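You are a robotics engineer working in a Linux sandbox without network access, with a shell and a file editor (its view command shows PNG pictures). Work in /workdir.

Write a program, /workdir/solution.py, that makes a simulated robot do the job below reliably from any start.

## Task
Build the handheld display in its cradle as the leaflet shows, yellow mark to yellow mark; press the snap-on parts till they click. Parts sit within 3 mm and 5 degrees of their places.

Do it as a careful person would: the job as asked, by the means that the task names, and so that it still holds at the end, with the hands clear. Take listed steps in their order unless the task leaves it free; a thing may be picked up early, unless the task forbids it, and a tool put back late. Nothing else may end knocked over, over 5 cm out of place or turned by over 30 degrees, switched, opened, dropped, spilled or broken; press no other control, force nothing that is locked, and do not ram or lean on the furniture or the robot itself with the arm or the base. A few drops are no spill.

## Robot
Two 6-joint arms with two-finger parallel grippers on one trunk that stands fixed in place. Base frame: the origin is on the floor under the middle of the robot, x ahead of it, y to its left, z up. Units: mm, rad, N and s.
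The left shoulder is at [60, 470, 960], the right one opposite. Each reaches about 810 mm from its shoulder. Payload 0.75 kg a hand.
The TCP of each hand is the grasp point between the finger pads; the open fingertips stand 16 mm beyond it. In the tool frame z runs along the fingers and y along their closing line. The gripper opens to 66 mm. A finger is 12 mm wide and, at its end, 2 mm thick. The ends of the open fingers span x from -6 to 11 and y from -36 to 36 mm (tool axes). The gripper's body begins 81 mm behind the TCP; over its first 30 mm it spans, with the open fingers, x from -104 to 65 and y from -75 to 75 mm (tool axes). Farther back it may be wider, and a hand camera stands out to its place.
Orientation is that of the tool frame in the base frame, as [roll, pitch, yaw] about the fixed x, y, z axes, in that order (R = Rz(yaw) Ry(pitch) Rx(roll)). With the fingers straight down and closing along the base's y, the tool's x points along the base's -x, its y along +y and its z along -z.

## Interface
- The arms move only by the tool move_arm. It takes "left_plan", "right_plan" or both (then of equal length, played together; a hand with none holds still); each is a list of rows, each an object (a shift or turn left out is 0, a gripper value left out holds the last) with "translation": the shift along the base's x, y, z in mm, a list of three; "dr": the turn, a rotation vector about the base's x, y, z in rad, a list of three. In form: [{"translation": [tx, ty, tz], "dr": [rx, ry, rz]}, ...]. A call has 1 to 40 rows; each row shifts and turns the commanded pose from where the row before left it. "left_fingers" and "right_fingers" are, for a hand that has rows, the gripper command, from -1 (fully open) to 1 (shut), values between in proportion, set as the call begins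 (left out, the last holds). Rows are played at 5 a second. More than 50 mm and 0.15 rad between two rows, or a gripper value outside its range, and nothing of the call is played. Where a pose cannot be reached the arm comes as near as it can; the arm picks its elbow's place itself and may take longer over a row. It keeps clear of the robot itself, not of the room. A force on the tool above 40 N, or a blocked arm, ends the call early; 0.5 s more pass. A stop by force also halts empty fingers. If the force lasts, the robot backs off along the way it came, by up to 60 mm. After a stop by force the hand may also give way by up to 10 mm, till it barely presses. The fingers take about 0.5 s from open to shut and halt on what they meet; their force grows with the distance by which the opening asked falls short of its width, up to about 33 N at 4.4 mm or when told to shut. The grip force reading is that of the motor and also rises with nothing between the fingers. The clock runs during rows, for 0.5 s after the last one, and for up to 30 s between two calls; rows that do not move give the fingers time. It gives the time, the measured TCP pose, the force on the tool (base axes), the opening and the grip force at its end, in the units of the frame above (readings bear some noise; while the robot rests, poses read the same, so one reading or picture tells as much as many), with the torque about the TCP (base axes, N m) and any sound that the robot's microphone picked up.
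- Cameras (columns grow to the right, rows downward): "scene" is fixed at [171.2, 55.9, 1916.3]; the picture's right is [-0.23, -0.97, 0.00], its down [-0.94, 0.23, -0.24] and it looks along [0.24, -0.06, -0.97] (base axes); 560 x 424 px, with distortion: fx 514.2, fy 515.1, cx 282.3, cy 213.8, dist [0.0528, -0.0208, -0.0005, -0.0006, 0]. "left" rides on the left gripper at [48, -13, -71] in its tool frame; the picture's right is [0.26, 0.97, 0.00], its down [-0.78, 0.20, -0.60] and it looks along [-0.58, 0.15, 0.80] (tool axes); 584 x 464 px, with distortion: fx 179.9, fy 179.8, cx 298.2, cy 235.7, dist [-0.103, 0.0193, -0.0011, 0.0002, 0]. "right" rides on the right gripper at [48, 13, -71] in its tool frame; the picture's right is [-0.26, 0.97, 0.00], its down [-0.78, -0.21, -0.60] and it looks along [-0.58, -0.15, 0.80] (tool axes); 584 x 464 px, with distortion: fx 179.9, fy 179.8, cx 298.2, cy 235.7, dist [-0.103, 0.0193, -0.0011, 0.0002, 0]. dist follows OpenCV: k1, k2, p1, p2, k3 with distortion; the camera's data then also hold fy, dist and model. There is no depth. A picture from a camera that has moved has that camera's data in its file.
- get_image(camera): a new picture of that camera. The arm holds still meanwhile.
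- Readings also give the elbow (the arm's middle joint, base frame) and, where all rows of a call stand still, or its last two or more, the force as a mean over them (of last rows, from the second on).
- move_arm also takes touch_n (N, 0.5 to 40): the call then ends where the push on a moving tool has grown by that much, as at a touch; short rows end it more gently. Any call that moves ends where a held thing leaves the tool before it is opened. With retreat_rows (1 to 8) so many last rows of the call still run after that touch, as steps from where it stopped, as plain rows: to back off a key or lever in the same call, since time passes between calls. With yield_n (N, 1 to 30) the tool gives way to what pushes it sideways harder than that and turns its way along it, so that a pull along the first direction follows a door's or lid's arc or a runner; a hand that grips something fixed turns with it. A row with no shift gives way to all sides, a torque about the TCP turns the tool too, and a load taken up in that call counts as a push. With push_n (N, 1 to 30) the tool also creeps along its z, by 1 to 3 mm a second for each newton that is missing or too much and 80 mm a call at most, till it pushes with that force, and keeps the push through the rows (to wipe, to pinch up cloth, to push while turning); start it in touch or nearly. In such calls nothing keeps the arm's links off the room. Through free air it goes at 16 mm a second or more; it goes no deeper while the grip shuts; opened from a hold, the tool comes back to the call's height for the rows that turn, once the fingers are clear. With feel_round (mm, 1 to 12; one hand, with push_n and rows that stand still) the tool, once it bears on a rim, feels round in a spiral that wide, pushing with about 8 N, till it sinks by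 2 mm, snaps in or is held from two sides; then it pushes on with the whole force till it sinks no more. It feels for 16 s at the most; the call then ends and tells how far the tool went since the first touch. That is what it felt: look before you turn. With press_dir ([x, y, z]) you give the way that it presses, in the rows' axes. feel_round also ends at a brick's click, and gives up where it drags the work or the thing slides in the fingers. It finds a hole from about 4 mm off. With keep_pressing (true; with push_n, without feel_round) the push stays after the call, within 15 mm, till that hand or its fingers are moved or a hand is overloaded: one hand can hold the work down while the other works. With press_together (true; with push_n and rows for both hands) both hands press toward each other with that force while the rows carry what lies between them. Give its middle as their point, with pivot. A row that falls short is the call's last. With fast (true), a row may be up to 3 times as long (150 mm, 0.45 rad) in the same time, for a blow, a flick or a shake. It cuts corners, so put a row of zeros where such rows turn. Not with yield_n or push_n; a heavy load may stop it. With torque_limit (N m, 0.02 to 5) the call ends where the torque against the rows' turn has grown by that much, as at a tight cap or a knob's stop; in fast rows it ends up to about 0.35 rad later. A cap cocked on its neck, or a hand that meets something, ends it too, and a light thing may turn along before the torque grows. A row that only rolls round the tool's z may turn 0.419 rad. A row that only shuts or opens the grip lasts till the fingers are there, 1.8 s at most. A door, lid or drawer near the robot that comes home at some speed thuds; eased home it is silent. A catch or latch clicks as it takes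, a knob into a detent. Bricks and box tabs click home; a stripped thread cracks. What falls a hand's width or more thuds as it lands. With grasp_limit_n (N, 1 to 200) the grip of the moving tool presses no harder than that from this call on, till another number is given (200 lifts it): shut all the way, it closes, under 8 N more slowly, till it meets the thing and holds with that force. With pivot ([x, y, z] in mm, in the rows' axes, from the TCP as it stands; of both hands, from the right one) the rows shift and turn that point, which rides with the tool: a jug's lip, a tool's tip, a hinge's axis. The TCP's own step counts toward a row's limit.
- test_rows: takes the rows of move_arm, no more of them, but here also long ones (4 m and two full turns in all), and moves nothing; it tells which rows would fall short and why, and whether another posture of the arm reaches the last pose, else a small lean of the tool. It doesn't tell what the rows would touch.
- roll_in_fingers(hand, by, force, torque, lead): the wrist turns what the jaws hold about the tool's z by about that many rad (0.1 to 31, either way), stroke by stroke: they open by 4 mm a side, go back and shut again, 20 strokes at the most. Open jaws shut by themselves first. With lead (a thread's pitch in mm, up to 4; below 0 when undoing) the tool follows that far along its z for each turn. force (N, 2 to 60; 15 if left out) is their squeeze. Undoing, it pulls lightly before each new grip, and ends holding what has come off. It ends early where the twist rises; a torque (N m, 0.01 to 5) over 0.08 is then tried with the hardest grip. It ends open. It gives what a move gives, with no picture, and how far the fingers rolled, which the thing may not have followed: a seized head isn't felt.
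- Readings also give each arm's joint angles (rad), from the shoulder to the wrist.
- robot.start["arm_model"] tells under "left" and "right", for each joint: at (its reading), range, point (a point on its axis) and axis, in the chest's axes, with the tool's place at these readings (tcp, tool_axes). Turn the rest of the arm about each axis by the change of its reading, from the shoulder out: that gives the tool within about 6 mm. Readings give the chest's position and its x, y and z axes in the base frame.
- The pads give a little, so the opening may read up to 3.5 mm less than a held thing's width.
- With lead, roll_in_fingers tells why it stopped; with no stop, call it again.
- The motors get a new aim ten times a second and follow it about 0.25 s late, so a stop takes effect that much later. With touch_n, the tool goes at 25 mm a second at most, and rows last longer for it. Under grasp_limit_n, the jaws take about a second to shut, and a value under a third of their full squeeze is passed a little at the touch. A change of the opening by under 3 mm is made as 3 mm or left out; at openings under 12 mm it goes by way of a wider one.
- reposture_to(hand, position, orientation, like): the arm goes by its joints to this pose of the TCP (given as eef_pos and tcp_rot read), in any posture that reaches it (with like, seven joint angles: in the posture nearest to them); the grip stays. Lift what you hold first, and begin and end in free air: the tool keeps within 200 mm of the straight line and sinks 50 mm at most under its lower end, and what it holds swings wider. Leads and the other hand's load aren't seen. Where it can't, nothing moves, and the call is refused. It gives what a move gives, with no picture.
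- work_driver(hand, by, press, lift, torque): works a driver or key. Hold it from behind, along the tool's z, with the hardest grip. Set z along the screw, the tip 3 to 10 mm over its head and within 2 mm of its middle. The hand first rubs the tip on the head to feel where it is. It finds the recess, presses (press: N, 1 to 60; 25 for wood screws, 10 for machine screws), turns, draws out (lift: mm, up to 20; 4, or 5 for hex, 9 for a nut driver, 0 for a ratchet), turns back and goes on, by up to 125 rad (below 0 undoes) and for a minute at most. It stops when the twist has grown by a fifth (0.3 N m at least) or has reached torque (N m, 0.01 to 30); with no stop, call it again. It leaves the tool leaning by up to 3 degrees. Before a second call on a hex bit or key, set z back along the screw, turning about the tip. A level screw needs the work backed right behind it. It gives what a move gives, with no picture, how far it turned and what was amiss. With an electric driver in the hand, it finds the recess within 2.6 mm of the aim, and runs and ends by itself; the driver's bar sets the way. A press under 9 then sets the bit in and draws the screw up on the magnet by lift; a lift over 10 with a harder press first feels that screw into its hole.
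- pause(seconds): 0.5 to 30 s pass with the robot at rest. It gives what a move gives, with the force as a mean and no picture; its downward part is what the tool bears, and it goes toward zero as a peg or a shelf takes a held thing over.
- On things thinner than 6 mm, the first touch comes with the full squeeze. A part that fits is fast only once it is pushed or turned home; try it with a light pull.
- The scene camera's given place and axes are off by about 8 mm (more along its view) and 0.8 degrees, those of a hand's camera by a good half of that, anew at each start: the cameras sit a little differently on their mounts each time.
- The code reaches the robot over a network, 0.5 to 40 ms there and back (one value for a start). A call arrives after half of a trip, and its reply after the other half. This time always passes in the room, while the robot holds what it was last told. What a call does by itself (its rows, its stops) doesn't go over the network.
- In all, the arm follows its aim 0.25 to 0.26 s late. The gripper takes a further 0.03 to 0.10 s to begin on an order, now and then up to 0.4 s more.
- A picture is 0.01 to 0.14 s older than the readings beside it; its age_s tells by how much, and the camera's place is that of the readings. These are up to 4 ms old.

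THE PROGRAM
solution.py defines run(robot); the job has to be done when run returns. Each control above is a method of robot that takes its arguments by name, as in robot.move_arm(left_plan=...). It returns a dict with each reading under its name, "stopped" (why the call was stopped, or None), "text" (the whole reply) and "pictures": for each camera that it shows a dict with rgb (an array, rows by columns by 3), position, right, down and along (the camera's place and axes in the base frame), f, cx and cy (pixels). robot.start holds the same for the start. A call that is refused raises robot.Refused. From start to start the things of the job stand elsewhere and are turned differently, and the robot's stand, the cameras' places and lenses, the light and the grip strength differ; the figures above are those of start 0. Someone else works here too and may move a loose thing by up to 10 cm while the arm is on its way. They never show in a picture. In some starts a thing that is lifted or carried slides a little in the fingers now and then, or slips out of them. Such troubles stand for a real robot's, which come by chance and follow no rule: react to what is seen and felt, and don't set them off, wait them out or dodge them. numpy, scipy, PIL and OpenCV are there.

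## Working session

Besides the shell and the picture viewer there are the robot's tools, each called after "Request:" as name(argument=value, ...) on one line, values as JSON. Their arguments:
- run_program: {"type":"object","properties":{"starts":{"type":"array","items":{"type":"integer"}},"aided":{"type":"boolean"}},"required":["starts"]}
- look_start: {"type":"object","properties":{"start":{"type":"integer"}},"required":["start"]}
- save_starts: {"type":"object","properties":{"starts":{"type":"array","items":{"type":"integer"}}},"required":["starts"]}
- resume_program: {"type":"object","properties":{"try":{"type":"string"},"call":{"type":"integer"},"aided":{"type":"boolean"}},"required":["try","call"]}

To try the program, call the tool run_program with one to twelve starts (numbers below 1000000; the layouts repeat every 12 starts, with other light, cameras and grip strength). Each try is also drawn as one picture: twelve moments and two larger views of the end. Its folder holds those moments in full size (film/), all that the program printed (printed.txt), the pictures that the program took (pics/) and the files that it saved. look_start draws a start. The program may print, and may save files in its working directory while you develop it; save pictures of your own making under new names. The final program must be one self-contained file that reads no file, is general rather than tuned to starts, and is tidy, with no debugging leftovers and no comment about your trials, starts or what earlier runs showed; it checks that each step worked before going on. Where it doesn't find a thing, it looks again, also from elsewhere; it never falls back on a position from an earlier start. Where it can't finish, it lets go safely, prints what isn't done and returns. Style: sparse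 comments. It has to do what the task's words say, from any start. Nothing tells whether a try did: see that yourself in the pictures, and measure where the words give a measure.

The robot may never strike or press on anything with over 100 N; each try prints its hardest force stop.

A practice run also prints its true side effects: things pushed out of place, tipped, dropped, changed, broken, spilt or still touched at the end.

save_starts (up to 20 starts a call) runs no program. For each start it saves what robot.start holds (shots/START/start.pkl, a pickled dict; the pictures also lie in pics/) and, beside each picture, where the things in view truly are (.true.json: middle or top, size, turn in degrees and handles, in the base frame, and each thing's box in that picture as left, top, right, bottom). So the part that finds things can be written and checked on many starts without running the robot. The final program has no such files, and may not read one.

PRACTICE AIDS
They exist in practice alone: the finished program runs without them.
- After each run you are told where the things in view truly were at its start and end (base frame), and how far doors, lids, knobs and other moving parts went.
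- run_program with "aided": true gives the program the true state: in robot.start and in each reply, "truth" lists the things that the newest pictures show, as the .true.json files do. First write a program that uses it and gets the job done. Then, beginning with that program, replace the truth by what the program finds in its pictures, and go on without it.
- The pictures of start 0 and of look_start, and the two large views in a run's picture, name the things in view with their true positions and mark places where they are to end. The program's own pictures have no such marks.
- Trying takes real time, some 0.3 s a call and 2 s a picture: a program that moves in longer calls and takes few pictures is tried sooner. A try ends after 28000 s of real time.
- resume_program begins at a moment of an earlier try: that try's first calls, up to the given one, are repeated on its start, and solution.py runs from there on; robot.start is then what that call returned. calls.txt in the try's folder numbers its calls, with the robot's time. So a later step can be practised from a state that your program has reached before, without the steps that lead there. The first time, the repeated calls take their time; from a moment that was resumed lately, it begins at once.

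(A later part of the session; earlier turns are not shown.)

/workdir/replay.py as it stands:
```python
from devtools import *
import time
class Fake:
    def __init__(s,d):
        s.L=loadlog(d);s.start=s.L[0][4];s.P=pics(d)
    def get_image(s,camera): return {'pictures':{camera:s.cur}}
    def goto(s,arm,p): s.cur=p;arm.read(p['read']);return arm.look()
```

```bash
cd /workdir; cat src/f_arm.py src/g_scene.py
```

```text
# ---------------------------------------------------------------- one arm

class Trouble(Exception):
    """A step did not work."""


class Arm:
    """An arm with its calibration. Joint angles `q` are as the motors read; poses are of the true fingers."""
    # joint offsets, shoulder and elbow sag, twists of base and tool, a twist that only holds near by, the camera's mount
    DOUBT = np.r_[[0.04] * 6, 0.01, 0.01, [3] * 3, [0.008] * 3, [2] * 3, [0.008] * 3, [0.35] * 3, [0.002] * 3,
                  5, 5, 8, [0.012] * 3]
    LOCAL, MOUNT = slice(20, 26), slice(26, 32)
    LONGEST = 597
    FRICTION = np.array([2.6, 0, 6, 2.7, 4.5, 2.5]) / 1000
    PLAY = np.array([2.7, 15, 7.5, 2.5, 3.8, 2.8]) / 1000
    REVERSAL = np.array([0.8, 0.5, 3, 2, 2, 2]) / 1000
    SCATTER = np.array([1.5, 2, 2, 2.5, 3, 3]) / 1000

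    def __init__(self, robot, side, belief):
        self.robot, self.side, self.belief = robot, side, belief
        self.sign = 1 if side == "left" else -1
        model, chest = robot.start["arm_model"][side], np.array(robot.start["chest position"])
        self.real = [i for i, (low, high) in enumerate(model["range"]) if high > low]
        self.zero, self.range, points, axes = (np.array(model[k])[self.real] for k in ("at", "range", "point", "axis"))
        self.points, self.axes = points + chest, axes / norm(axes)[:, None]
        self.tool = pose(model["tcp"] + chest, Rotation.from_matrix(np.transpose(model["tool_axes"])).as_matrix())
        self.mount = inv(self.stated_pose(robot.start)) @ View(robot.start["pictures"][side]).T
        self.errors, self.slot = np.zeros(len(self.DOUBT)), belief.join(self, self.DOUBT)
        self.trail, self.shoulder_play = np.array([0, 5, 7, -1, 0, 0]) / 1000, 0.045
        self.way, self.middle = np.zeros(6), np.zeros(6)
        self.command, self.held, self.sounds = None, None, ""
        self.read(robot.start)
        self.last_look = self.hand()

    def correct(self, change):
        self.errors += change

    def chain(self, q):
        """The tool pose that the robot reckons with, and its Jacobian."""
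        T, centres, axes = np.eye(4), np.empty((6, 3)), np.empty((6, 3))
        for i, angle in enumerate(q - self.zero):
            centres[i], axes[i] = apply(T, self.points[i]), T[:3, :3] @ self.axes[i]
            R = rotation(self.axes[i] * angle)
            T = T @ pose(self.points[i] - R @ self.points[i], R)
        T = T @ self.tool
        return T, np.c_[np.cross(axes, T[:3, 3] - centres), axes].T

    def hand(self, q=None, errors=None):
        q, e = self.q if q is None else q, self.errors if errors is None else errors
        sag = np.r_[0, e[6] * (np.sin(q[1]) - 0.7), e[7] * (np.sin(q[1] + q[2]) - 1), 0, 0, 0]
        base = pose(self.points[1])
        return base @ twist(e[8:14]) @ inv(base) @ self.chain(q + e[:6] + sag)[0] @ twist(e[14:20]) @ twist(e[20:26])

    def camera(self, errors=None):
        e = self.errors if errors is None else errors
        return self.hand(errors=e) @ self.mount @ twist(e[self.MOUNT])

    def sensitivity(self, frame, in_hand):
        """How each of the arm's errors makes a body at `frame` seem twisted to the camera."""
        T = self.camera()
        steps = np.diag(self.DOUBT) * 1e-3
        J = np.array([untwist(inv(T) @ self.camera(self.errors + d)) / d.sum() for d in steps]).T
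        if in_hand:
            J[:, :self.MOUNT.start] = 0
        return -adjoint(inv(frame) @ T) @ J

    def look(self):
        keep = 0.9 * np.exp(-norm(gap(self.last_look, self.hand()) * LEVER) / 150)
        slot = slice(self.slot.start + self.LOCAL.start, self.slot.start + self.LOCAL.stop)
        self.belief.rewrite(slot, self.belief.rows((slot, keep * np.eye(6))))
        self.belief.loosen(slot, np.sqrt(1 - keep ** 2) * self.DOUBT[self.LOCAL])
        self.errors[self.LOCAL] *= keep
        self.last_look = self.hand()
        view = View(self.robot.get_image(camera=self.side)["pictures"][self.side])
        view.T, view.fingers = self.camera(), self.fingers()
        return view

    def joints(self, goal, seed, model=None):
        q = np.array(seed, float)
        for _ in range(40):
            T, J = self.chain(q)
            miss = gap(model(q) if model else T, goal)
            if np.abs(miss * LEVER).max() < 0.005:
                return q
            J = J * LEVER[:, None]
            step = np.linalg.solve(J.T @ J + 25 * np.eye(6), J.T @ (miss * LEVER))
            q += step * min(1, 0.5 / np.abs(step).max())
            q[2] = max(q[2], 0.25)
        return None

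    def solve(self, goal, spare=0):
        """Joint angles well within the arm's limits that put the fingers at `goal`, or None."""
        wrist = apply(goal, (0, 0, -200)) - self.points[1]
        if norm(wrist) > self.LONGEST + 15:
            return None
        waist = -self.sign * np.arctan2(wrist[1], wrist[0])
        roll = wrap(waist + self.sign * np.arctan2(-goal[1, 0], -goal[0, 0]))
        q = self.joints(goal, (waist, 0.5, 1.1, 0, 1.4, roll), self.hand)
        if q is None:
            return None
        q = wrap(q)
        wrist = apply(self.chain(q)[0], (0, 0, -200)) - self.points[1]
        within = (q > self.range[:, 0] + 0.015) & (q < self.range[:, 1] - 0.015)
        return q if within.all() and norm(wrist) < self.LONGEST - spare else None

    def stated_pose(self, reply):
        turn = Rotation.from_euler("xyz", reply[self.side + "_tcp_rot"])
        return pose(reply[self.side + "_eef_pos"], turn.as_matrix())

    def read(self, reply):
        """The joint readings are coarse, so the tool's pose refines them."""
        angles = np.array(reply[self.side + "_joint angles"])[self.real]
        T, J = self.chain(angles)
        weight = 1 / np.array([0.05] * 3 + [0.0007] * 3) ** 2
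        miss = gap(T, self.stated_pose(reply))
        self.q = angles + np.linalg.solve((J.T * weight) @ J + np.eye(6) / 0.0005 ** 2, (J.T * weight) @ miss)
        self.opening = reply[self.side + "_gripper_width"]
        self.force = np.array(reply[self.side + "_contact_force"])
        self.reply = reply

    def lag(self, q, way):
        """How far the joints rest from their command after turning the given way."""
        lag = self.trail - self.FRICTION * way
        lag[1] += self.shoulder_play * self.load(q) * (1 - way[1]) / 2
        return lag

    @staticmethod
    def load(q):
        return 0.2 + 0.45 * np.sin(q[1] + 0.2) + 0.35 * np.sin(q[1] + q[2])

    def take_control(self, q):
        """Goes to `q` in free air, after which the robot's commanded pose is known."""
        self.aim, self.command = q, q - self.lag(q, self.way)
        T, like = self.chain(self.command)[0], np.zeros(7)
        like[self.real] = q
        self.read(self.robot.reposture_to(hand=self.side, position=T[:3, 3].tolist(), like=like.tolist(),
                                          orientation=Rotation.from_matrix(T[:3, :3]).as_euler("xyz").tolist()))

    def send(self, commands, **options):
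        rows, T = [], self.chain(self.command)[0]
        for q in commands:
            step, T = gap(T, self.chain(q)[0]), self.chain(q)[0]
            count = int(max(norm(step[:3]) / 49, norm(step[3:]) / 0.148)) + 1
            rows += [{"translation": (step[:3] / count).tolist(), "dr": (step[3:] / count).tolist()}] * count
        for i in range(0, len(rows), 40):
            self.read(self.robot.move_arm(**{self.side + "_plan": rows[i:i + 40]}, **options))
            if self.reply["stopped"]:
                print(self.side, "stopped:", self.reply["stopped"])
                self.command = self.aim = self.q
                return False
        self.command = commands[-1]
        return True

    def follow(self, path, learn=0.6, **options):
        """Drives through the joint angles in `path`, with each joint's friction taken up ahead."""
        self.aim = np.r_[self.q[0], self.aim[1:]]
        self.way[0] = 0
        commands = []
        for q in path:
            way = np.clip(self.way + (q - self.aim) / self.REVERSAL, -1, 1)
            if abs(way[1] - self.way[1]) > 0.5:
                commands.append(self.aim - self.lag(self.aim, way))
            self.aim, self.way = q, way
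            commands.append(q - self.lag(q, way))
        if not self.send([*commands, commands[-1]], **options):
            return False
        J = self.chain(self.q)[1] / np.array([0.4] * 3 + [0.006] * 3)[:, None]
        miss = learn * np.linalg.solve(J.T @ J + np.diag(self.SCATTER ** -2), J.T @ J @ (self.q - self.aim))
        if self.way[1] < 0.9:
            self.shoulder_play += 0.6 * learn * (self.q - self.aim)[1] * (self.way[1] < -0.9)
            miss *= [0, 0, 0.2, 0.2, 0.2, 0.2]
        self.trail += miss * [0.3, 1, 1, 1, 1, 1]
        self.middle = self.q - self.command + self.PLAY * self.way
        return True

    def nudge(self, point, target, **options):
        """One short step down that brings `point` of the hand to `target`, allowing for the joints' play.

        The commanded orientation stays as it is, because any turn scatters the arm by a millimetre.
        """
        before, (T, J) = self.q, self.chain(self.command)
        miss, per_mm = target - apply(self.hand(), point), np.linalg.inv(J)[:, :3]
        effect = np.array([apply(self.hand(before + d), point) - target + miss for d in 1e-3 * np.eye(6)]) * 1e3
        shift, rng = miss, np.random.default_rng(0)
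        for width in (2.5, 0.8, 0.25):
            trial = np.vstack([shift, shift + width * rng.standard_normal((1500, 3))])
            turned = self.command + trial @ per_mm.T + self.middle - before
            turned -= np.clip(turned, -self.PLAY, self.PLAY)
            risk = 0.14 * (trial - miss * [0, 0, 1])
            shift = trial[norm(np.c_[(turned @ effect - miss) * [1, 1, 0.5], risk]).argmin()]
        done = self.send([self.joints(shifted(T, shift), self.command)], **options)
        lag, slid = self.q - self.command, np.abs(self.q - before) > 7e-4
        self.way = np.where(slid, np.sign(self.q - before), self.way)
        seen = np.where(slid, lag + self.PLAY * self.way, np.clip(self.middle, lag - self.PLAY, lag + self.PLAY))
        self.middle += 0.5 * (seen - self.middle)
        self.aim = self.q
        return done

    def move(self, goal, pace=30, **options):
        """Moves the fingers to `goal`, at `pace` mm a row, their height changing evenly."""
        q = self.solve(goal)
        if q is None:
            raise Trouble("a pose is out of reach")
        if norm(gap(self.hand(self.aim), self.hand())[:3]) > 4:
            self.aim = self.q
        start = self.hand(self.aim)
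        count = int(1.4 * max(norm(gap(start, goal)[:3]) / pace, np.abs(q - self.aim).max() / 0.1)) + 1
        path = []
        for s in (1 - np.cos(np.arange(1, count + 1) * np.pi / count)) / 2:
            between = self.aim + s * (q - self.aim)
            if count > 3:
                rise = start[2, 3] + s * (goal[2, 3] - start[2, 3]) - self.hand(between)[2, 3]
                bend = np.array([0, 1, 0, 0, -1, 0])
                between = between + bend * rise / (self.chain(between)[1][2] @ bend)
            path.append(between)
        return self.follow(path, **options)

    def fingers(self):
        T = self.hand()
        return [(shape, T @ pose((0, side * self.opening / 2, 0))) for side, shape in zip(SIDES, FINGERS)]

    def set_opening(self, opening, rows=3, **options):
        options[self.side + "_fingers"] = float(np.clip(1 - opening / 33, -1, 1))
        return self.send([self.command] * rows, **options)


# ---------------------------------------------------------------- the things and how they are seen

class Thing:
    """A body whose pose `T` is given in the base frame, or in the tool frame while a hand holds it."""

    def __init__(self, belief, kind, T):
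        self.kind, self.shape, self.T = kind, SHAPES[kind], T
        self.ground, self.period = WAITING[kind][1:]
        self.holder, self.parent, self.score = None, None, 0.0
        self.slot = belief.join(self, [2, 2, 0.4, 0.003, 0.003, 0.03 if self.period else 1e-4])

    def correct(self, change):
        self.T = self.T @ twist(change)

    def pose(self):
        return self.holder.hand() @ self.T if self.holder else self.T

    def rests_on(self, other):
        return self is other or self.parent is not None and self.parent.rests_on(other)


class Scene:
    def __init__(self, robot):
        self.belief, self.things = Belief(), []
        self.arms = [Arm(robot, side, self.belief) for side in ("left", "right")]

    def add(self, kind, T):
        self.things.append(Thing(self.belief, kind, T))
        return self.things[-1]

    def bodies(self, without=None):
        return [(t.shape, t.pose()) for t in self.things if t is not without]

    def loosen(self, thing, sigmas):
        """The thing may have shifted, and with it all that rests on it."""
        G = self.belief.rows(*((t.slot, adjoint(inv(t.pose()) @ thing.pose()).T)
                               for t in self.things if t.rests_on(thing))).T * sigmas
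        self.belief.P += G @ G.T

    def reset(self, thing, T, sigmas, parent=None, holder=None):
        """Gives the thing a new pose, known to `sigmas` relative to its parent."""
        thing.T, thing.parent, thing.holder = T, parent, holder
        tie = (parent.slot, adjoint(inv(T) @ parent.T)) if parent else (thing.slot, np.zeros((6, 6)))
        self.belief.rewrite(thing.slot, self.belief.rows(tie))
        self.belief.loosen(thing.slot, sigmas)

    @staticmethod
    def evidence(fit, view):
        """The twist that a fit reports, and its covariance with what the models leave out."""
        doubt = np.linalg.inv(fit.info + np.diag([1 / 60 ** 2] * 3 + [1.0] * 3))
        sight = apply(inv(fit.frame), view.T[:3, 3])
        blur = 0.25 / (norm(fit.edges.uv.std(0)) + 1)
        floor = np.diag(np.square([0.1 + 0.0008 * norm(sight)] * 3 + [0.003 + 0.6 * blur] * 2 + [0.002]))
        floor[:3, :3] += np.outer(sight, sight) * (0.001 + blur) ** 2
        return doubt @ fit.pull, doubt + floor

    def measure(self, arm, view, thing, slack=np.zeros(6), least=0.4):
        """Refines the belief with the thing's edges in `view`. If they disagree, it has moved by up to `slack`."""
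        frame, view.T = thing.pose(), arm.camera()
        H = self.belief.rows((thing.slot, np.eye(6)), (arm.slot, arm.sensitivity(frame, thing.holder is arm)))
        known = H @ self.belief.P @ H.T
        others = [*self.bodies(thing), *arm.fingers(), *((s, frame @ T) for s, T in thing.ground)]
        shape = shaded(view, thing.shape, frame, others) if thing.holder else thing.shape
        fit = Fit(view, [(shape, frame)], frame, known + np.diag(np.square(slack) + FUZZ ** 2), others)
        thing.score, thing.fit = fit.score, fit
        if fit.count < 12 or fit.score < least:
            return False
        miss, noise = self.evidence(fit, view)
        thing.surprise = miss @ np.linalg.solve(known + noise, miss)
        if thing.surprise > 18:
            self.loosen(thing, slack)
        self.belief.update(H, miss, noise)
        return True

    def fit_fingers(self, arm, view):
        """Finds the camera's place on the gripper from the fingers in its picture."""
        hand, fingers = arm.hand(), arm.fingers()
        H = self.belief.rows((arm.slot, arm.sensitivity(hand, True)))
        known, view.T = H @ self.belief.P @ H.T, arm.camera()
        seeds = [np.zeros(6)]
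        if np.trace(known) > 9:
            seeds += [side * np.r_[d, 0, 0, 0] for d in root(known[:3, :3]).T * 1.3 for side in SIDES]
        fits = [Fit(view, [(s, hand @ twist(d) @ inv(hand) @ T) for s, T in fingers], hand @ twist(d),
                    known + np.diag(FUZZ ** 2), self.bodies()) for d in seeds]
        fit, seed = max(zip(fits, seeds), key=lambda pair: pair[0].score)
        arm.fit = fit
        if fit.score > 0.4:
            miss, noise = self.evidence(fit, view)
            self.belief.update(H, miss + seed, noise)
        return fit.score > 0.4

    def candidates(self, arm, view, kind, foot=None, count=3):
        """Places where `view` shows a part of this kind, each with a mark for how surely."""
        (usual, ground, period), shape, found = WAITING[kind], SHAPES[kind], []
        foot, ground = (usual, ground) if foot is None else (foot, [])
        for first in sightings(view, shape, foot, ground, period, count):
            S = arm.sensitivity(first, False)
            doubt = S @ self.belief.P[arm.slot, arm.slot] @ S.T + np.diag(np.square([50, 50, 1, 0.005, 0.005, 1]))
            near = np.array([3, 3, np.inf, np.inf, np.inf, 0.06 if period else 1e-3])
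            doubt = np.linalg.inv(np.linalg.inv(doubt) + np.diag(near ** -2))
            for T in (first, first @ flat(0, 0, 0, np.pi))[:2 if period > np.pi else 1]:
                fit = Fit(view, [(shape, T)], T, doubt, [*view.fingers, *((s, T @ U) for s, U in ground)])
                if fit.score > 0.3:
                    others = [*view.fingers, *((s, fit.frame @ U) for s, U in ground)]
                    whole = view.shows(view.project(apply(fit.frame, shape.corners))).mean()
                    mark = fit.score * likeness(view, shape, fit.frame, others) * whole * fit.count / (fit.count + 4)
                    found.append((mark, flat(*fit.frame[:2, 3], foot, yaw_of(fit.frame)), view))
        return found


FUZZ = np.array([0.3, 0.3, 0.5, 0.005, 0.005, 0.004])
```

```bash
cd /workdir; cat src/h_job.py devjob.py mk.sh
```

```text
# ---------------------------------------------------------------- the job

# base, seat: the part it is put on, and where.  grip: how far behind the part's middle and how high the fingers end.
# mouth, leave: heights over the seat where it may first touch, and where it is let go.  spread: the opening then.
Step = namedtuple("Step", "kind base seat width grip squeeze mouth leave short spread")
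STEPS = [
    Step("shell", "cradle", (0, 0, 10), 57.7, (0, 5), 25, 10.5, 0, 2.5, 66),
    Step("speaker", "shell", (30.2, 0, 3.1), 27.7, (1, 5), 20, 3.5, 0, 2.2, 35),
    Step("battery", "shell", (-20, 0, 3.1), 33.5, (2, 4), 20, 2.5, 0, 1.8, 39),
    *(Step("spacer", "shell", (*post, 3.1), 12, (1, 7.5), 20, 21, 7, 8, 20) for post in POSTS),
    Step("board", "shell", (0, 0, 16.1), 46, (0, -2), 20, 8, 1, 2.5, 52),
    Step("frame", "board", (-20, 0, 1.6), 46, (22, 6.5), 16, 4.6, 0, 2, 54),
    Step("light guide", "frame", (0, 0, 5.5), 40, (0, -0.7), 7, 6.3, 0.3, 2.5, 46),
    Step("diffuser", "frame", (0, 0, 8.5), 40, (0, -2), 4, 3.3, 0.3, 1.5, 46),
    Step("screen", "frame", (0, 0, 9.5), 40, (0, -1.5), 6, 2.3, 0.3, 1.2, 46),
    Step("bezel", "frame", (0, 0, 7.8), 50.4, (1, 0.5), 12, 4, 0, 3, 58),
    Step("cover", "shell", (0, 0, 12.8), 58, (0, 8), 25, 18, 0, 4, 66),
    Step("red cap", "board", (27, 16, 19.5), 12.8, (1, 5), 20, 5, 0, 4, 19),
    Step("yellow cap", "board", (27, 0, 19.5), 12.8, (1, 5), 20, 5, 0, 4, 19),
    Step("green cap", "board", (27, -16, 19.5), 12.8, (1, 5), 20, 5, 0, 4, 19),
    Step("knob", "board", (54, 0, 19.5), 21.5, (1, 7), 20, 9, 0, 6, 28)]

TIP = np.array([-2.3, 0, 16.5])
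BODY = [(-104, y, z) for y in range(-75, 76, 10) for z in (-81, -111)]
CARRY = 836
# places of a hand: x, y on its own side, z, heading inwards and lean in degrees
PARK = (380, 520, 930, 90, 0)
SURVEY = [(480, 480, 885, 90, 0), (480, 360, 885, 90, 0), (480, 240, 885, 90, 0), (480, 110, 885, 90, 8)]
ROUND_CRADLE = [(490, 40, 850, 90, 20), (470, 60, 840, 135, 20), (450, 30, 840, 60, 30), (430, 40, 850, 20, 25),
                (500, 0, 835, 90, 28)]


def station(arm, place):
    x, y, z, heading, lean = place
    return pose((x, arm.sign * y, z), leaning(-arm.sign * heading * DEG, lean * DEG))


def raised(T, height):
    return shifted(T, (0, 0, height))


def grip_pose(step, heading, lean):
    """The hand's pose in the frame of the part that it grips."""
    back, height = step.grip
    return flat(0, 0, height, heading) @ pose((-back, 0, 0), leaning(0, lean)) @ pose(-TIP)


class Job(Scene):
    def __init__(self, robot):
        super().__init__(robot)
        self.built, self.seen = {}, []

    # ---- finding things

    def calibrate(self, arm):
        """Learns the arm's errors from the cradle as seen from several sides."""
        for count, place in enumerate(ROUND_CRADLE):
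            arm.move(station(arm, place))
            view = arm.look()
            if count == 0:
                self.fit_fingers(arm, view)
                view.T = arm.camera()
                mark, T, _ = max(self.candidates(arm, view, "cradle"), key=lambda found: found[0])
                if "cradle" not in self.built:
                    self.built["cradle"] = self.add("cradle", T)
                    self.loosen(self.built["cradle"], np.array([30, 30, 0, 0, 0, 0.1]))
                cradle, level = self.built["cradle"], [0, 1, 5]
                H = self.belief.rows((cradle.slot, np.eye(6)), (arm.slot, arm.sensitivity(cradle.T, False)))
                self.belief.update(H[level], untwist(inv(cradle.T) @ T)[level], np.diag([5, 5, 0.05]) ** 2)
            self.measure(arm, view, cradle)
            if count < 2:
                self.belief.loosen(arm.slot, np.r_[0.15 * arm.DOUBT[:20], np.zeros(12)])

    def survey(self, arm):
        found = []
        for place in SURVEY[::-1]:
            arm.move(station(arm, place))
            view = arm.look()
            self.fit_fingers(arm, view)
            self.measure(arm, view, self.built["cradle"])
            view.T = arm.camera()
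            for kind in {step.kind for step in STEPS}:
                found += [(*one, kind) for one in self.candidates(arm, view, kind, count=6 if kind == "spacer" else 3)]
        return found

    def vacant(self, kind, T, without=None):
        """Whether a part of this kind could lie at `T` without sharing its place with a known thing."""
        gaps = [norm(np.maximum(np.abs(apply(inv(t.T), T[:3, 3])[:2]) - t.shape.high[:2], 0))
                for t in self.things if t is not without]
        return abs(T[1, 3]) < 560 and min(gaps) > 0.7 * min(SHAPES[kind].high[:2])

    def assign(self, found):
        """Takes the surest sightings first; no two things share a place."""
        wanted = [step.kind for step in STEPS]
        for mark, T, view, kind in sorted(found, key=lambda one: -one[0]):
            if mark > 0.15 and kind in wanted and self.vacant(kind, T):
                wanted.remove(kind)
                thing = self.add(kind, T)
                self.loosen(thing, np.array([3, 3, 0, 0, 0, 0.02 * bool(thing.period)]))
                seen, _, on, _ = colours(view, thing.shape, T, view.fingers)
                thing.blueness, thing.mark = np.median(tint(seen[on]) @ (-1, 0, 1)), mark
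        sheets = sorted((t for t in self.things if t.kind in ("diffuser", "light guide")), key=lambda t: t.blueness)
        if len(sheets) == 2:
            for thing, kind in zip(sheets, ("diffuser", "light guide")):
                thing.kind, thing.shape = kind, SHAPES[kind]

    # ---- planning

    def headroom(self, hand, opening, without):
        """The least height of the fingers and the gripper's body over what lies under or close beside them."""
        pts = np.vstack([BODY, *(f.pts[f.pts[:, 2] > -25] + (0, side * opening / 2, 0) for side, f in zip(SIDES, FINGERS))])
        pts = (apply(hand, pts)[:, None] + np.array([(*p, 0) for p in rect(3, 3)])).reshape(-1, 3)
        eye = hand[:3, 3] + (0, 0, 20000)
        return (cast(self.bodies(without), eye, (pts - eye) / norm(pts - eye)[:, None])[0] - norm(pts - eye)).min()

    def headings(self, arm, step, thing, T, lean, opening):
        """The cost and heading of the best way to hold the part at `T`, for each heading that works."""
        aside = np.arctan2(*(T[:2, 3] - arm.points[1, :2])[::-1])
        ways = {}
        for heading in (0, 180) if thing.period else range(0, 360, 15):
            inwards = -arm.sign * wrap(yaw_of(T) + heading * DEG - aside) / DEG
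            hand = T @ grip_pose(step, heading * DEG, lean * DEG)
            if -75 < inwards < 110 and all(arm.solve(raised(hand, up), 5) is not None for up in (0, 60)):
                ways[heading] = (abs(inwards - 30) / 40 + 0.7 * (inwards < 8)
                                 + 2 * max(0, 3 - max(self.headroom(hand, opening, thing), -3)))
        return ways

    def plan(self, step, thing):
        """The arm, the lean, and the headings in the part's frame for taking it and for setting it down."""
        options, seat = [], raised(self.seat(step), step.leave)
        # At a lean of 30 degrees the camera looks straight down on the fingertips.
        for lean, arm in product(sorted(range(9, 43, 3), key=lambda lean: abs(lean - 31)), self.arms):
            cost = abs(lean - 31) / 4
            if any(option[0] < cost + 1 for option in options) or arm.sign * thing.T[1, 3] < -100:
                continue
            takes = self.headings(arm, step, thing, thing.T, lean, min(step.width + 14, 66))
            puts = self.headings(arm, step, thing, seat, lean, step.spread) if takes else {}
            options += [(takes[a] + puts[b] + cost, arm, lean * DEG, a * DEG, b * DEG)
                        for a, b in product(takes, puts) if a == b or thing.period <= np.pi]
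        if not options:
            raise Trouble("no grip on the %s is within reach" % thing.kind)
        return min(options, key=lambda option: option[0])[1:]

    # ---- handling

    def travel(self, arm, goal):
        """Up, across, and down on to `goal`."""
        start = arm.hand()
        far = norm(gap(start, goal)[:2]) > 25
        level = max(CARRY if far else 0, goal[2, 3] + 10)
        if start[2, 3] < level - 4:
            arm.move(raised(start, level - start[2, 3]), pace=15)
        if far:
            arm.move(raised(goal, level - goal[2, 3]))
        arm.move(goal, pace=8)

    def inspect(self, arm, *things):
        """Takes a picture and measures these things in it. Returns whether the first was found."""
        view = arm.look()
        marks = [self.built[kind] for kind in ("cradle", "shell", "board", "frame") if kind in self.built]
        near = norm(gap(arm.hand(), marks[0].T)[:2]) < 130
        for mark in marks if near else ():
            if mark not in things:
                self.measure(arm, view, mark, self.slack(mark))
        return [self.measure(arm, view, thing, self.slack(thing)) for thing in things][0]

    @staticmethod
    def slack(thing):
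        turn = 0.02 * bool(thing.period)
        if thing.holder:
            return np.array([1, 0.3, 0.7, 0.02, 0.02, turn])
        return np.array([1, 1, 0, 0, 0, turn]) * (0 if thing.kind == "cradle" else 0.5 if thing.parent else 3)

    @staticmethod
    def lower(arm, point, target, mouth, leeway):
        """Comes down in short steps till `point` of the hand is at `target`; lines up before it passes `mouth`.

        Returns the height that is left if something is in the way.
        """
        free, waits = [arm.force[2]], 0
        for _ in range(25):
            miss = apply(arm.hand(), point) - target
            height, pressing = miss[2], arm.force[2] - np.median(free)
            say("   nudge", miss, "F", arm.force)
            if height < 0.4 or pressing > 3.5:
                break
            drop = min(height, 2.8)
            if height > mouth + 1:
                free.append(arm.force[2])
            if mouth + 0.3 < height < mouth + 3.5 and norm(miss[:2]) > leeway and waits < 4:
                drop, waits = max(0.3, (height - mouth - 1) / 2), waits + 1
            arm.nudge(point, target + (0, 0, height - drop))
        return height

    def find(self, thing, arm):
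        """Looks for a thing that is not where it was: first near by, then all over the bench."""
        last = thing.pose()[:3, 3]
        thing.holder, thing.parent, thing.T = None, None, flat(*last[:2], 0)
        usual = WAITING[thing.kind][0]
        arm.set_opening(66)
        near = pose((*last[:2], 880), arm.hand()[:3, :3])
        spots = [(arm, near)] if arm.solve(near) is not None else []
        spots += [(a, station(a, place)) for a in sorted(self.arms, key=lambda a: a is not arm) for place in SURVEY]
        for arm, spot in spots:
            self.make_way(arm)
            self.travel(arm, spot)
            view = arm.look()
            found = [one for foot in (None, BENCH_Z + 2)[:1 + (usual > 744)]
                     for one in self.candidates(arm, view, thing.kind, foot, 6) if self.vacant(thing.kind, one[1], thing)]
            say("  find", [(round(m, 2), T[:3, 3]) for m, T, _ in found])
            mark, T, _ = max(found, key=lambda one: one[0], default=(0, None, None))
            if mark > 0.25:
                thing.ground = WAITING[thing.kind][1] if T[2, 3] == usual else []
                self.reset(thing, T, np.array([2, 2, 0.4 if T[2, 3] == usual else 2, 0.003, 0.003, 0.03 if thing.period else 1e-4]))
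                return
        raise Trouble("the %s is nowhere to be seen" % thing.kind)

    def make_way(self, arm):
        for other in self.arms:
            if other is not arm and abs(other.hand()[1, 3]) < 500:
                self.travel(other, station(other, PARK))

    def check_hold(self, arm, step, thing):
        if not -4 < arm.opening - step.width < 2.5:
            raise Trouble("the %s is not in the fingers" % thing.kind)

    def take(self, arm, step, thing, heading, lean):
        grip = grip_pose(step, heading, lean)
        clear = max(thing.shape.face - step.grip[1], 0)
        self.travel(arm, raised(thing.T @ grip, clear + 35))
        arm.set_opening(min(step.width + 14, 66))
        if not self.inspect(arm, thing):
            raise Trouble("the %s is not where it was" % thing.kind)
        arm.move(raised(thing.T @ grip, clear + 10), pace=8)
        if not self.inspect(arm, thing):
            raise Trouble("the %s is not where it was" % thing.kind)
        self.lower(arm, TIP, apply(thing.T @ grip, TIP), 0, 1)
        arm.set_opening(0, rows=10, grasp_limit_n=step.squeeze)
        say("  gripped", arm.opening, arm.reply[arm.side + "_grip_force"], arm.force)
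        self.check_hold(arm, step, thing)
        T = inv(arm.hand()) @ thing.T @ flat(0, 0, 0, gap(thing.T @ grip, arm.hand())[5])
        T[1, 3] = 0
        thing.ground = []
        self.reset(thing, T, np.array([0.6, 0.6, 0.5, 0.015, 0.015, 0.015 if thing.period else 1e-4]), holder=arm)
        arm.move(raised(arm.hand(), CARRY - arm.hand()[2, 3]), pace=12)
        self.check_hold(arm, step, thing)

    def seat(self, step):
        return self.built[step.base].T @ pose(step.seat)

    def put(self, arm, step, thing, turn):
        def place():
            return self.seat(step) @ flat(0, 0, 0, turn)

        def goal(height):
            return raised(place() @ inv(thing.T), height)

        def report(word):
            say("  " + word, untwist(inv(place()) @ thing.pose()) * [1, 1, 1, 1e3, 1e3, 1e3])

        if step.width < 25:
            self.travel(arm, pose((*apply(self.built["cradle"].T, (30, -80, 0))[:2], CARRY), goal(0)[:3, :3]))
            self.check_hold(arm, step, thing)
            self.inspect(arm, thing)
        self.travel(arm, goal(step.mouth + 30))
        self.check_hold(arm, step, thing)
        self.inspect(arm, thing)
        for attempt in range(5):
            self.travel(arm, goal(step.mouth + 10))
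            self.check_hold(arm, step, thing)
            self.inspect(arm, thing)
            report("hover")
            left = self.lower(arm, thing.T[:3, 3], place()[:3, 3] + (0, 0, step.leave), step.mouth - step.leave, 0.6)
            self.check_hold(arm, step, thing)
            self.inspect(arm, thing)
            report("down")
            if left < step.short:
                break
        else:
            raise Trouble("the %s does not go in" % thing.kind)
        arm.set_opening(step.spread, rows=5)
        self.reset(thing, place(), np.array([0.5, 0.5, 0.3, 0.005, 0.005, 0.01 if thing.period else 1e-4]), parent=self.built[step.base])
        arm.move(raised(arm.hand(), max(step.mouth - step.leave, 5) + 22), pace=8)
        self.inspect(arm, thing)
        report("left")
        self.built[step.kind] = thing

    def fit(self, step):
        thing = next(t for t in self.things if t.kind == step.kind and not t.parent)
        for attempt in range(4):
            arm, lean, taking, putting = self.plan(step, thing)
            say(step.kind, arm.side, np.array([lean, taking, putting]) / DEG)
            self.make_way(arm)
            try:
                self.take(arm, step, thing, taking, lean)
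                return self.put(arm, step, thing, putting - taking)
            except Trouble as trouble:
                say("TROUBLE", trouble)
                if thing.holder and arm.opening > step.width - 4:
                    raise
                self.find(thing, arm)

    def prepare(self):
        found = []
        for arm in self.arms:
            arm.take_control(arm.solve(station(arm, PARK)))
        for arm in self.arms:
            self.fit_fingers(arm, arm.look())
            self.calibrate(arm)
            found += self.survey(arm)
            arm.move(station(arm, PARK))
        self.assign(found)
import pickle as _pk, os as _os, time as _tm
np.set_printoptions(precision=1,suppress=True,linewidth=200)
class Log:
    def __init__(s,robot,n=0):
        s.r=robot; s.start=robot.start; s.Refused=robot.Refused; s.f=open('log.pkl','wb'); s.n=n; s.tag=''
        s.put('start',{},robot.start)
    def put(s,name,k,r):
        s.last=r
        _pk.dump((s.n,name,s.tag,k,r),s.f); s.f.flush(); s.n+=1
    def __getattr__(s,name):
        def call(**k):
            r=getattr(s.r,name)(**k); s.put(name,k,r)
            t=r.get('text','')
            for key in ('sound','Sound','hear'):
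                if key in t: say('   TEXT',[l for l in t.split('\n') if key in l][:2]);break
            return r
        return call
LOG=None;_F=None;_V=None
def say(*a):
    global _F
    if _F is None: _F=open('say.txt','w')
    print(LOG.n-1 if LOG else '',*a,file=_F,flush=True)
def _ids():
    d={id(v):('g',k) for k,v in globals().items() if isinstance(v,type) and v.__module__==Job.__module__}
    d.update({id(v):('s',k) for k,v in SHAPES.items()});d[id(LOG)]=('r',0)
    d.update({id(v[1]):('w',k) for k,v in WAITING.items() if v[1]})
    return d
def save(job,name):
    ids=_ids()
    class P(_pk.Pickler):
        def persistent_id(s,o): return ('n',0) if isinstance(o,(Fit,View)) else ids.get(id(o))
    with open('cp_%s.pkl'%name,'wb') as f:
        _pk.dump(LOG.n-1,f);P(f).dump(job)
    say('CHECKPOINT',name)
def restore(path):
    class U(_pk.Unpickler):
        def persistent_load(s,p): return {'g':lambda k:globals()[k],'s':SHAPES.get,'r':lambda k:LOG,'w':lambda k:WAITING[k][1],'n':lambda k:None}[p[0]](p[1])
    with open(path,'rb') as f:
        n=_pk.load(f);job=U(f).load()
    if LOG: LOG.n=n+1
    return job
_measure=Scene.measure
def _m(self,arm,view,thing,*a,**k):
    global _V
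    thing.surprise=0;T0=thing.pose();t=_tm.time()
    ok=_measure(self,arm,view,thing,*a,**k);f=thing.fit
    say('     see',thing.kind,'OK' if ok else 'NO','%.2f n%d s%.0f'%(f.score,f.count,thing.surprise),untwist(inv(T0)@f.frame)*[1,1,1,1e3,1e3,1e3])
    if _V is None: _V=open('fits.pkl','wb')
    if f.count>=5: _pk.dump((LOG.n-1,arm.side,thing.kind,ok,f.edges.uv+f.edges.normal*0,f.agree,view.T,f.frame,arm.hand(),arm.opening),_V);_V.flush()
    return ok
Scene.measure=_m
def run(robot):
    global LOG
    LOG=robot=Log(robot)
    if 'arm_model' in robot.start and not RESUME:
        job=Job(robot);job.prepare();first=0
        for t in job.things: say(t.kind,t.T[:3,3],round(yaw_of(t.T)/DEG),round(getattr(t,'mark',0),2),round(getattr(t,'blueness',0),3))
    else:
        job=restore(RESUME);first=int(RESUME.split('_')[-1][:-4])
    main(job,first)
def main(job,first):
    for k in range(first,LAST):
        save(job,k);job.fit(STEPS[k])
    save(job,LAST)
#!/bin/bash
# mk.sh LAST [checkpoint] [extra.py]
cd /workdir
{ for f in src/*.py; do cat $f; echo; echo; done; cat devjob.py; echo "LAST=$1; RESUME='${2:+/workdir/runs/$2}'"; [ -n "$3" ] && cat $3; } > solution.py
python3 -B -c "import solution"
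```

```bash
cd /workdir; ls; ls runs | tail -8; cat show.py ov.py edit.py; cat runs/022_start109/say.txt | tail -90
```

```text
armfit.py
calib8.py
devjob.py
devlog.py
devtools.py
edit.py
exp1.py
exp10.py
exp2.py
exp3.py
exp4.py
exp5.py
exp6.py
exp7.py
exp8.py
exp9.py
fing1.py
fing2.py
fing3.py
kin.py
lib.py
m_cover.py
m_rest.py
m_shell.py
mdl.py
mk.sh
ov.py
pics
plot3.py
plot5.py
r1.py
r2.py
r3.py
r4.py
r5.py
replay.py
runs
shots
show.py
solution.py
src
start0
t1.py
t10.py
t11.py
t12.py
t13.py
t14.py
t15.py
t16.py
t17.py
t18.py
t19.py
t2.py
t3.py
t4.py
t5.py
t6.py
t7.py
t8.py
t9.py
tmp
017_start109
018_start108
018_start109
019_start108
020_start108
020_start109
021_start109
022_start109
# show.py run [from to] [filter-out regex]: say.txt merged with truth of selected things
import sys,re
from lib import *
d=glob.glob('/workdir/runs/'+sys.argv[1]+'*')[0]
lo,hi=(int(sys.argv[2]),int(sys.argv[3])) if len(sys.argv)>3 else (0,99999)
skip=sys.argv[4] if len(sys.argv)>4 else 'see (cradle|shell)'
names=sys.argv[5].split(',') if len(sys.argv)>5 else []
T={e[0]:e[4].get('truth',[]) for e in loadlog(d)} if names else {}
last=None
for l in open(d+'/say.txt'):
    m=re.match(r'\d+',l)
    if not m: print(l.rstrip());continue
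    n=int(m.group())
    if lo<=n<=hi and not re.search(skip,l):
        t=' | '.join('%s %s y%d t%d'%(t['name'].split()[-1][:5],' '.join('%d'%c for c in t['centre']),t.get('yaw',0),t.get('tilt',0)) for t in T.get(n,[]) if any(k in t['name'] for k in names))
        print(re.sub(r'\[ ','[',re.sub(' +',' ',l.rstrip())),('  >> '+t) if t!=last and t else '');last=t
# ov.py rundir n1 n2 ... : overlays of fits
import sys
from replay import *
def fits(d):
    F=[]
    with open(d+'/fits.pkl','rb') as f:
        while True:
            try: F.append(pickle.load(f))
            except Exception: break
    return F
if __name__=='__main__':
    d=glob.glob('runs/'+sys.argv[1]+'*')[0];F=fits(d);P={p['n']:p for p in pics(d)}
    a=sys.argv[2:];s=2;box=(110,80,470,350);dots=True;cols=2
    if a[0]=='z': s=4;box=(210,180,390,320);a=a[1:]
    if a[0]=='m': s=3;box=(180,150,420,330);a=a[1:]
    if a[0]=='f': s=1.3;box=(0,0,584,400);a=a[1:]
    if a[0]=='n': dots=False;a=a[1:]
    ims=[]
    for n in map(int,a):
        im=cv2.resize((255*(P[n]['rgb'][box[1]:box[3],box[0]:box[2]]/255.)**.85).astype(np.uint8),None,fx=s,fy=s,interpolation=cv2.INTER_CUBIC)
        for e in F:
            if e[0]==n and dots:
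                for u,g in zip(e[4],e[5]): cv2.circle(im,tuple((((u-box[:2]+.5)*s-.5)*8).astype(int).tolist()),6,(0,255,0) if g>.5 else (255,0,255),-1,cv2.LINE_AA,3)
        cv2.putText(im,str(n),(5,20),0,.7,(255,255,0),2);ims.append(im)
    sheet(ims,2,'tmp/a.png')
def sub(f,*pairs):
    import glob
    f=glob.glob('/workdir/src/%s_*.py'%f)[0] if len(f)==1 else f
    s=open(f).read()
    for a,b in pairs:
        assert s.count(a)>=1,(f,a)
        s=s.replace(a,b)
    open(f,'w').write(s)
def cut(f,a,b,new):
    import glob
    f=glob.glob('/workdir/src/%s_*.py'%f)[0] if len(f)==1 else f
    s=open(f).read();i=s.index(a);j=s.index(b,i) if b else len(s)
    open(f,'w').write(s[:i]+new+s[j:])
442      see shell OK 0.47 n218 s2 [ 0.4 -0.1 -0.   0.8 -1.4  0.2]
442      see board OK 0.65 n346 s2 [ 0.3  0.1 -0.   2.2 -1.8 -2. ]
442      see frame OK 0.72 n67 s13 [-0.2 -0.8  1.2 -3.7  0.2  5.6]
442      see diffuser OK 0.41 n32 s1 [ 0.1 -0.2  0.1  1.   0.4  4.9]
442   down [-1.2 -0.1  5.   5.5 10.8  2. ]
445      see cradle OK 0.71 n397 s0 [-0.1 -0.  -0.2 -0.1 -0.8  0.1]
445      see shell OK 0.46 n220 s3 [ 0.5 -0.3  0.   0.6 -0.2  0.1]
445      see board OK 0.69 n343 s1 [ 0.3  0.1  0.  -0.4 -1.2 -2.1]
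445      see frame OK 0.63 n25 s40 [ 0.7 -1.8  0.1  1.6 -0.   2. ]
445      see diffuser OK 0.44 n44 s11 [-1.1 -0.2  0.3  2.1  4.   0.9]
445   hover [-0.9  0.6 15.  -3.1  3.5  1.5]
445    nudge [-0.7 -0.8 14.7] F [ 1.2 -0.2  3. ]
446    nudge [-0.7 -0.4 10.9] F [1.  0.1 3.5]
447    nudge [-1.1 -0.8  8.1] F [ 2.1 -0.4  2.1]
448    nudge [-1.3 -0.8  6.5] F [-5.4  2.3  3.9]
449    nudge [-1.1 -0.7  6.3] F [-3.1  1.8  5.5]
450    nudge [-0.8 -0.4  6.3] F [-6.3  3.1  5.1]
451    nudge [-0.6 -0.3  6.3] F [-4.8  1.7  5. ]
452    nudge [-0.3 -0.5  6.3] F [ 0.4 -0.2  5.3]
453    nudge [-0.4 -0.7  6.1] F [-3.9  3.   6.8]
454    nudge [-0.1 -1.1  6. ] F [-5.1  3.8  7.5]
455    nudge [ 0.3 -0.9  6.1] F [-6.6  4.2  8.6]
456      see cradle OK 0.67 n417 s2 [-0.3  0.1 -0.2 -0.4  1.5  0. ]
456      see shell OK 0.43 n223 s0 [ 0.   0.   0.1  0.1 -0.4  1.2]
456      see board OK 0.69 n344 s13 [ 0.2  1.  -0.1 -0.3 -0.8 -0.3]
456      see frame OK 0.80 n61 s7 [-0.5 -0.4  1.2 -0.8 -0.1 -3.1]
456      see diffuser OK 0.46 n27 s3 [ 0.6 -0.1  0.2  0.3 -1.8  1.4]
456   down [-0.6  0.1  6.5 -2.6 13.  -0.9]
459      see cradle OK 0.69 n404 s1 [-0.2  0.  -0.2 -0.5  0.8  0.4]
459      see shell OK 0.41 n218 s0 [ 0.2  0.   0.1 -0.  -0.1  1.1]
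459      see board OK 0.71 n343 s11 [ 0.1  0.9 -0.1 -0.8 -1.   0.5]
459      see frame NO 0.34 n7 s0 [-0.1  0.1  0.1 -0.4  0.   0.1]
459      see diffuser NO 0.06 n20 s0 [ 0.  -0.1 -0.  -0.3  1.2 -2.5]
459   hover [-0.1 -1.1 14.8 -3.3  3.5 -3.4]
459    nudge [ 1.   0.  14.5] F [-4.4  3.2  2.5]
460    nudge [ 1.7 -0.7 14. ] F [-1.4  1.8  2.4]
461    nudge [-0.8  1.3  8.4] F [ 5.6 -3.5  0.7]
462    nudge [-0.7 -0.1  7.1] F [-10.9   9.3   2.2]
463    nudge [-0.4 -1.5  6.9] F [-2.9  3.3  3.3]
464    nudge [-0.3 -1.7  6.9] F [-2.1  0.3  2.6]
465    nudge [-0.2 -1.7  6.6] F [-3.5  1.4  3.7]
466    nudge [-0.2 -1.7  6.3] F [-12.9   8.3   5.5]
467    nudge [-0.2 -2.   5.8] F [ 7.8 -6.7  9.2]
468      see cradle OK 0.67 n421 s1 [ 0.  -0.2 -0.3 -0.6 -1.5 -0.1]
468      see shell OK 0.48 n194 s3 [ 0.5  0.1 -0.1 -0.7 -0.7 -0.5]
468      see board OK 0.68 n345 s12 [ 0.4  0.8 -0.2  0.8 -2.5 -0.5]
468      see frame OK 0.80 n59 s8 [-0.3  0.   0.9 -1.9 -0.7  8.1]
468      see diffuser OK 0.52 n26 s1 [-0.2 -0.1 -0.  -1.2  1.   4.1]
468   down [-1.7  0.2  5.9 -3.4 18.3 -4.1]
471      see cradle OK 0.68 n414 s5 [-0.4 -0.4 -0.1 -1.   2.  -1.5]
471      see shell OK 0.46 n215 s0 [ 0.  -0.1  0.1  0.3  0.1 -0.9]
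471      see board OK 0.70 n345 s6 [ 0.   0.7  0.  -0.2 -0.3 -1.1]
471      see frame OK 0.80 n42 s1 [-0.1  0.1  0.1  1.7 -0.5  1.5]
471      see diffuser NO 0.02 n35 s0 [ 0.   0.  -0.  -0.1 -0.1 -0.2]
471   hover [ 0.6  0.9 11.2  0.4 -3.3 -7.9]
471    nudge [-1.   0.6 10.9] F [-12.2   8.9   1.2]
472    nudge [-0.6  0.1  8.1] F [-11.    9.6   2.5]
473    nudge [-0.1 -0.5  6.7] F [-11.7   9.9   2.5]
474    nudge [ 0.6 -1.3  6.5] F [-8.2  7.   3.8]
475    nudge [ 0.8 -2.   5.8] F [ 7.1 -4.9  7.8]
476      see cradle OK 0.68 n412 s2 [-0.1 -0.3 -0.3 -0.6  0.1 -0.6]
476      see shell OK 0.45 n208 s1 [ 0.3  0.2 -0.  -0.6 -0.4 -2.2]
476      see board OK 0.70 n345 s10 [ 0.3  0.8 -0.2 -0.5 -1.3  0.6]
476      see frame OK 0.65 n57 s16 [-0.4 -1.   0.7  0.8 -1.  -2.8]
476      see diffuser OK 0.55 n26 s1 [-0.1 -0.2 -0.   2.1  0.  -3.9]
476   down [-1.8 -0.5  6.  -0.6  9.7 -5.1]
479      see cradle OK 0.69 n403 s1 [-0.1 -0.2 -0.2  0.6 -0.6 -0.6]
479      see shell OK 0.44 n209 s2 [ 0.4  0.1  0.1  0.1 -0.2 -0.4]
479      see board OK 0.71 n342 s8 [ 0.4  0.6  0.  -0.3 -1.5 -0. ]
479      see frame OK 0.72 n25 s19 [ 0.5  0.4  0.1 -2.2  0.  19.3]
479      see diffuser OK 0.52 n37 s6 [ 0.4  0.  -0.1  5.9 -0.9 16.6]
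479   hover [ -2.   -1.3  14.7   5.2   9.4 -12.3]
479    nudge [ 1.3 -1.9 14.4] F [ 2.4 -1.1  3. ]
480    nudge [-0.8  0.2 10.2] F [ 4.3 -3.   1.3]
481    nudge [-1.   0.1  7.6] F [-2.3  1.6  2.9]
482    nudge [-0.8 -0.1  6.2] F [-2.4  1.5  4. ]
483    nudge [-0.8 -0.2  6.1] F [-5.3  5.2  4.9]
484    nudge [-0.6 -0.3  6. ] F [ 3.7 -3.8  4.1]
485    nudge [-0.5 -0.2  6. ] F [ 1.3 -2.1  4.7]
486    nudge [ 0.6 -0.9  6.1] F [-13.3   8.5   5.2]
487    nudge [ 0.7 -0.9  5.9] F [ 2.1 -1.9  4.9]
488    nudge [ 1.1 -1.2  5.9] F [ 1.1 -1.9  6.3]
489    nudge [ 1.3 -1.3  4.8] F [ 7.4 -5.7 10.5]
490      see cradle OK 0.68 n409 s1 [-0.3  0.  -0.3  0.1  1.  -0.5]
490      see shell OK 0.43 n234 s5 [ 0.1  0.6 -0.1 -0.3 -0.7  1.9]
490      see board OK 0.69 n344 s18 [ 0.3  1.  -0.2 -0.1 -0.8  1.9]
490      see frame OK 0.70 n68 s10 [-0.7 -0.4  0.7 -3.7  0.3 12.5]
490      see diffuser NO 0.36 n25 s0 [  0.3  -0.2   0.    4.4  -0.7 -13.8]
490   down [ -0.9  -0.7   5.1  16.   18.7 -23.8]
490 TROUBLE the diffuser does not go in
```

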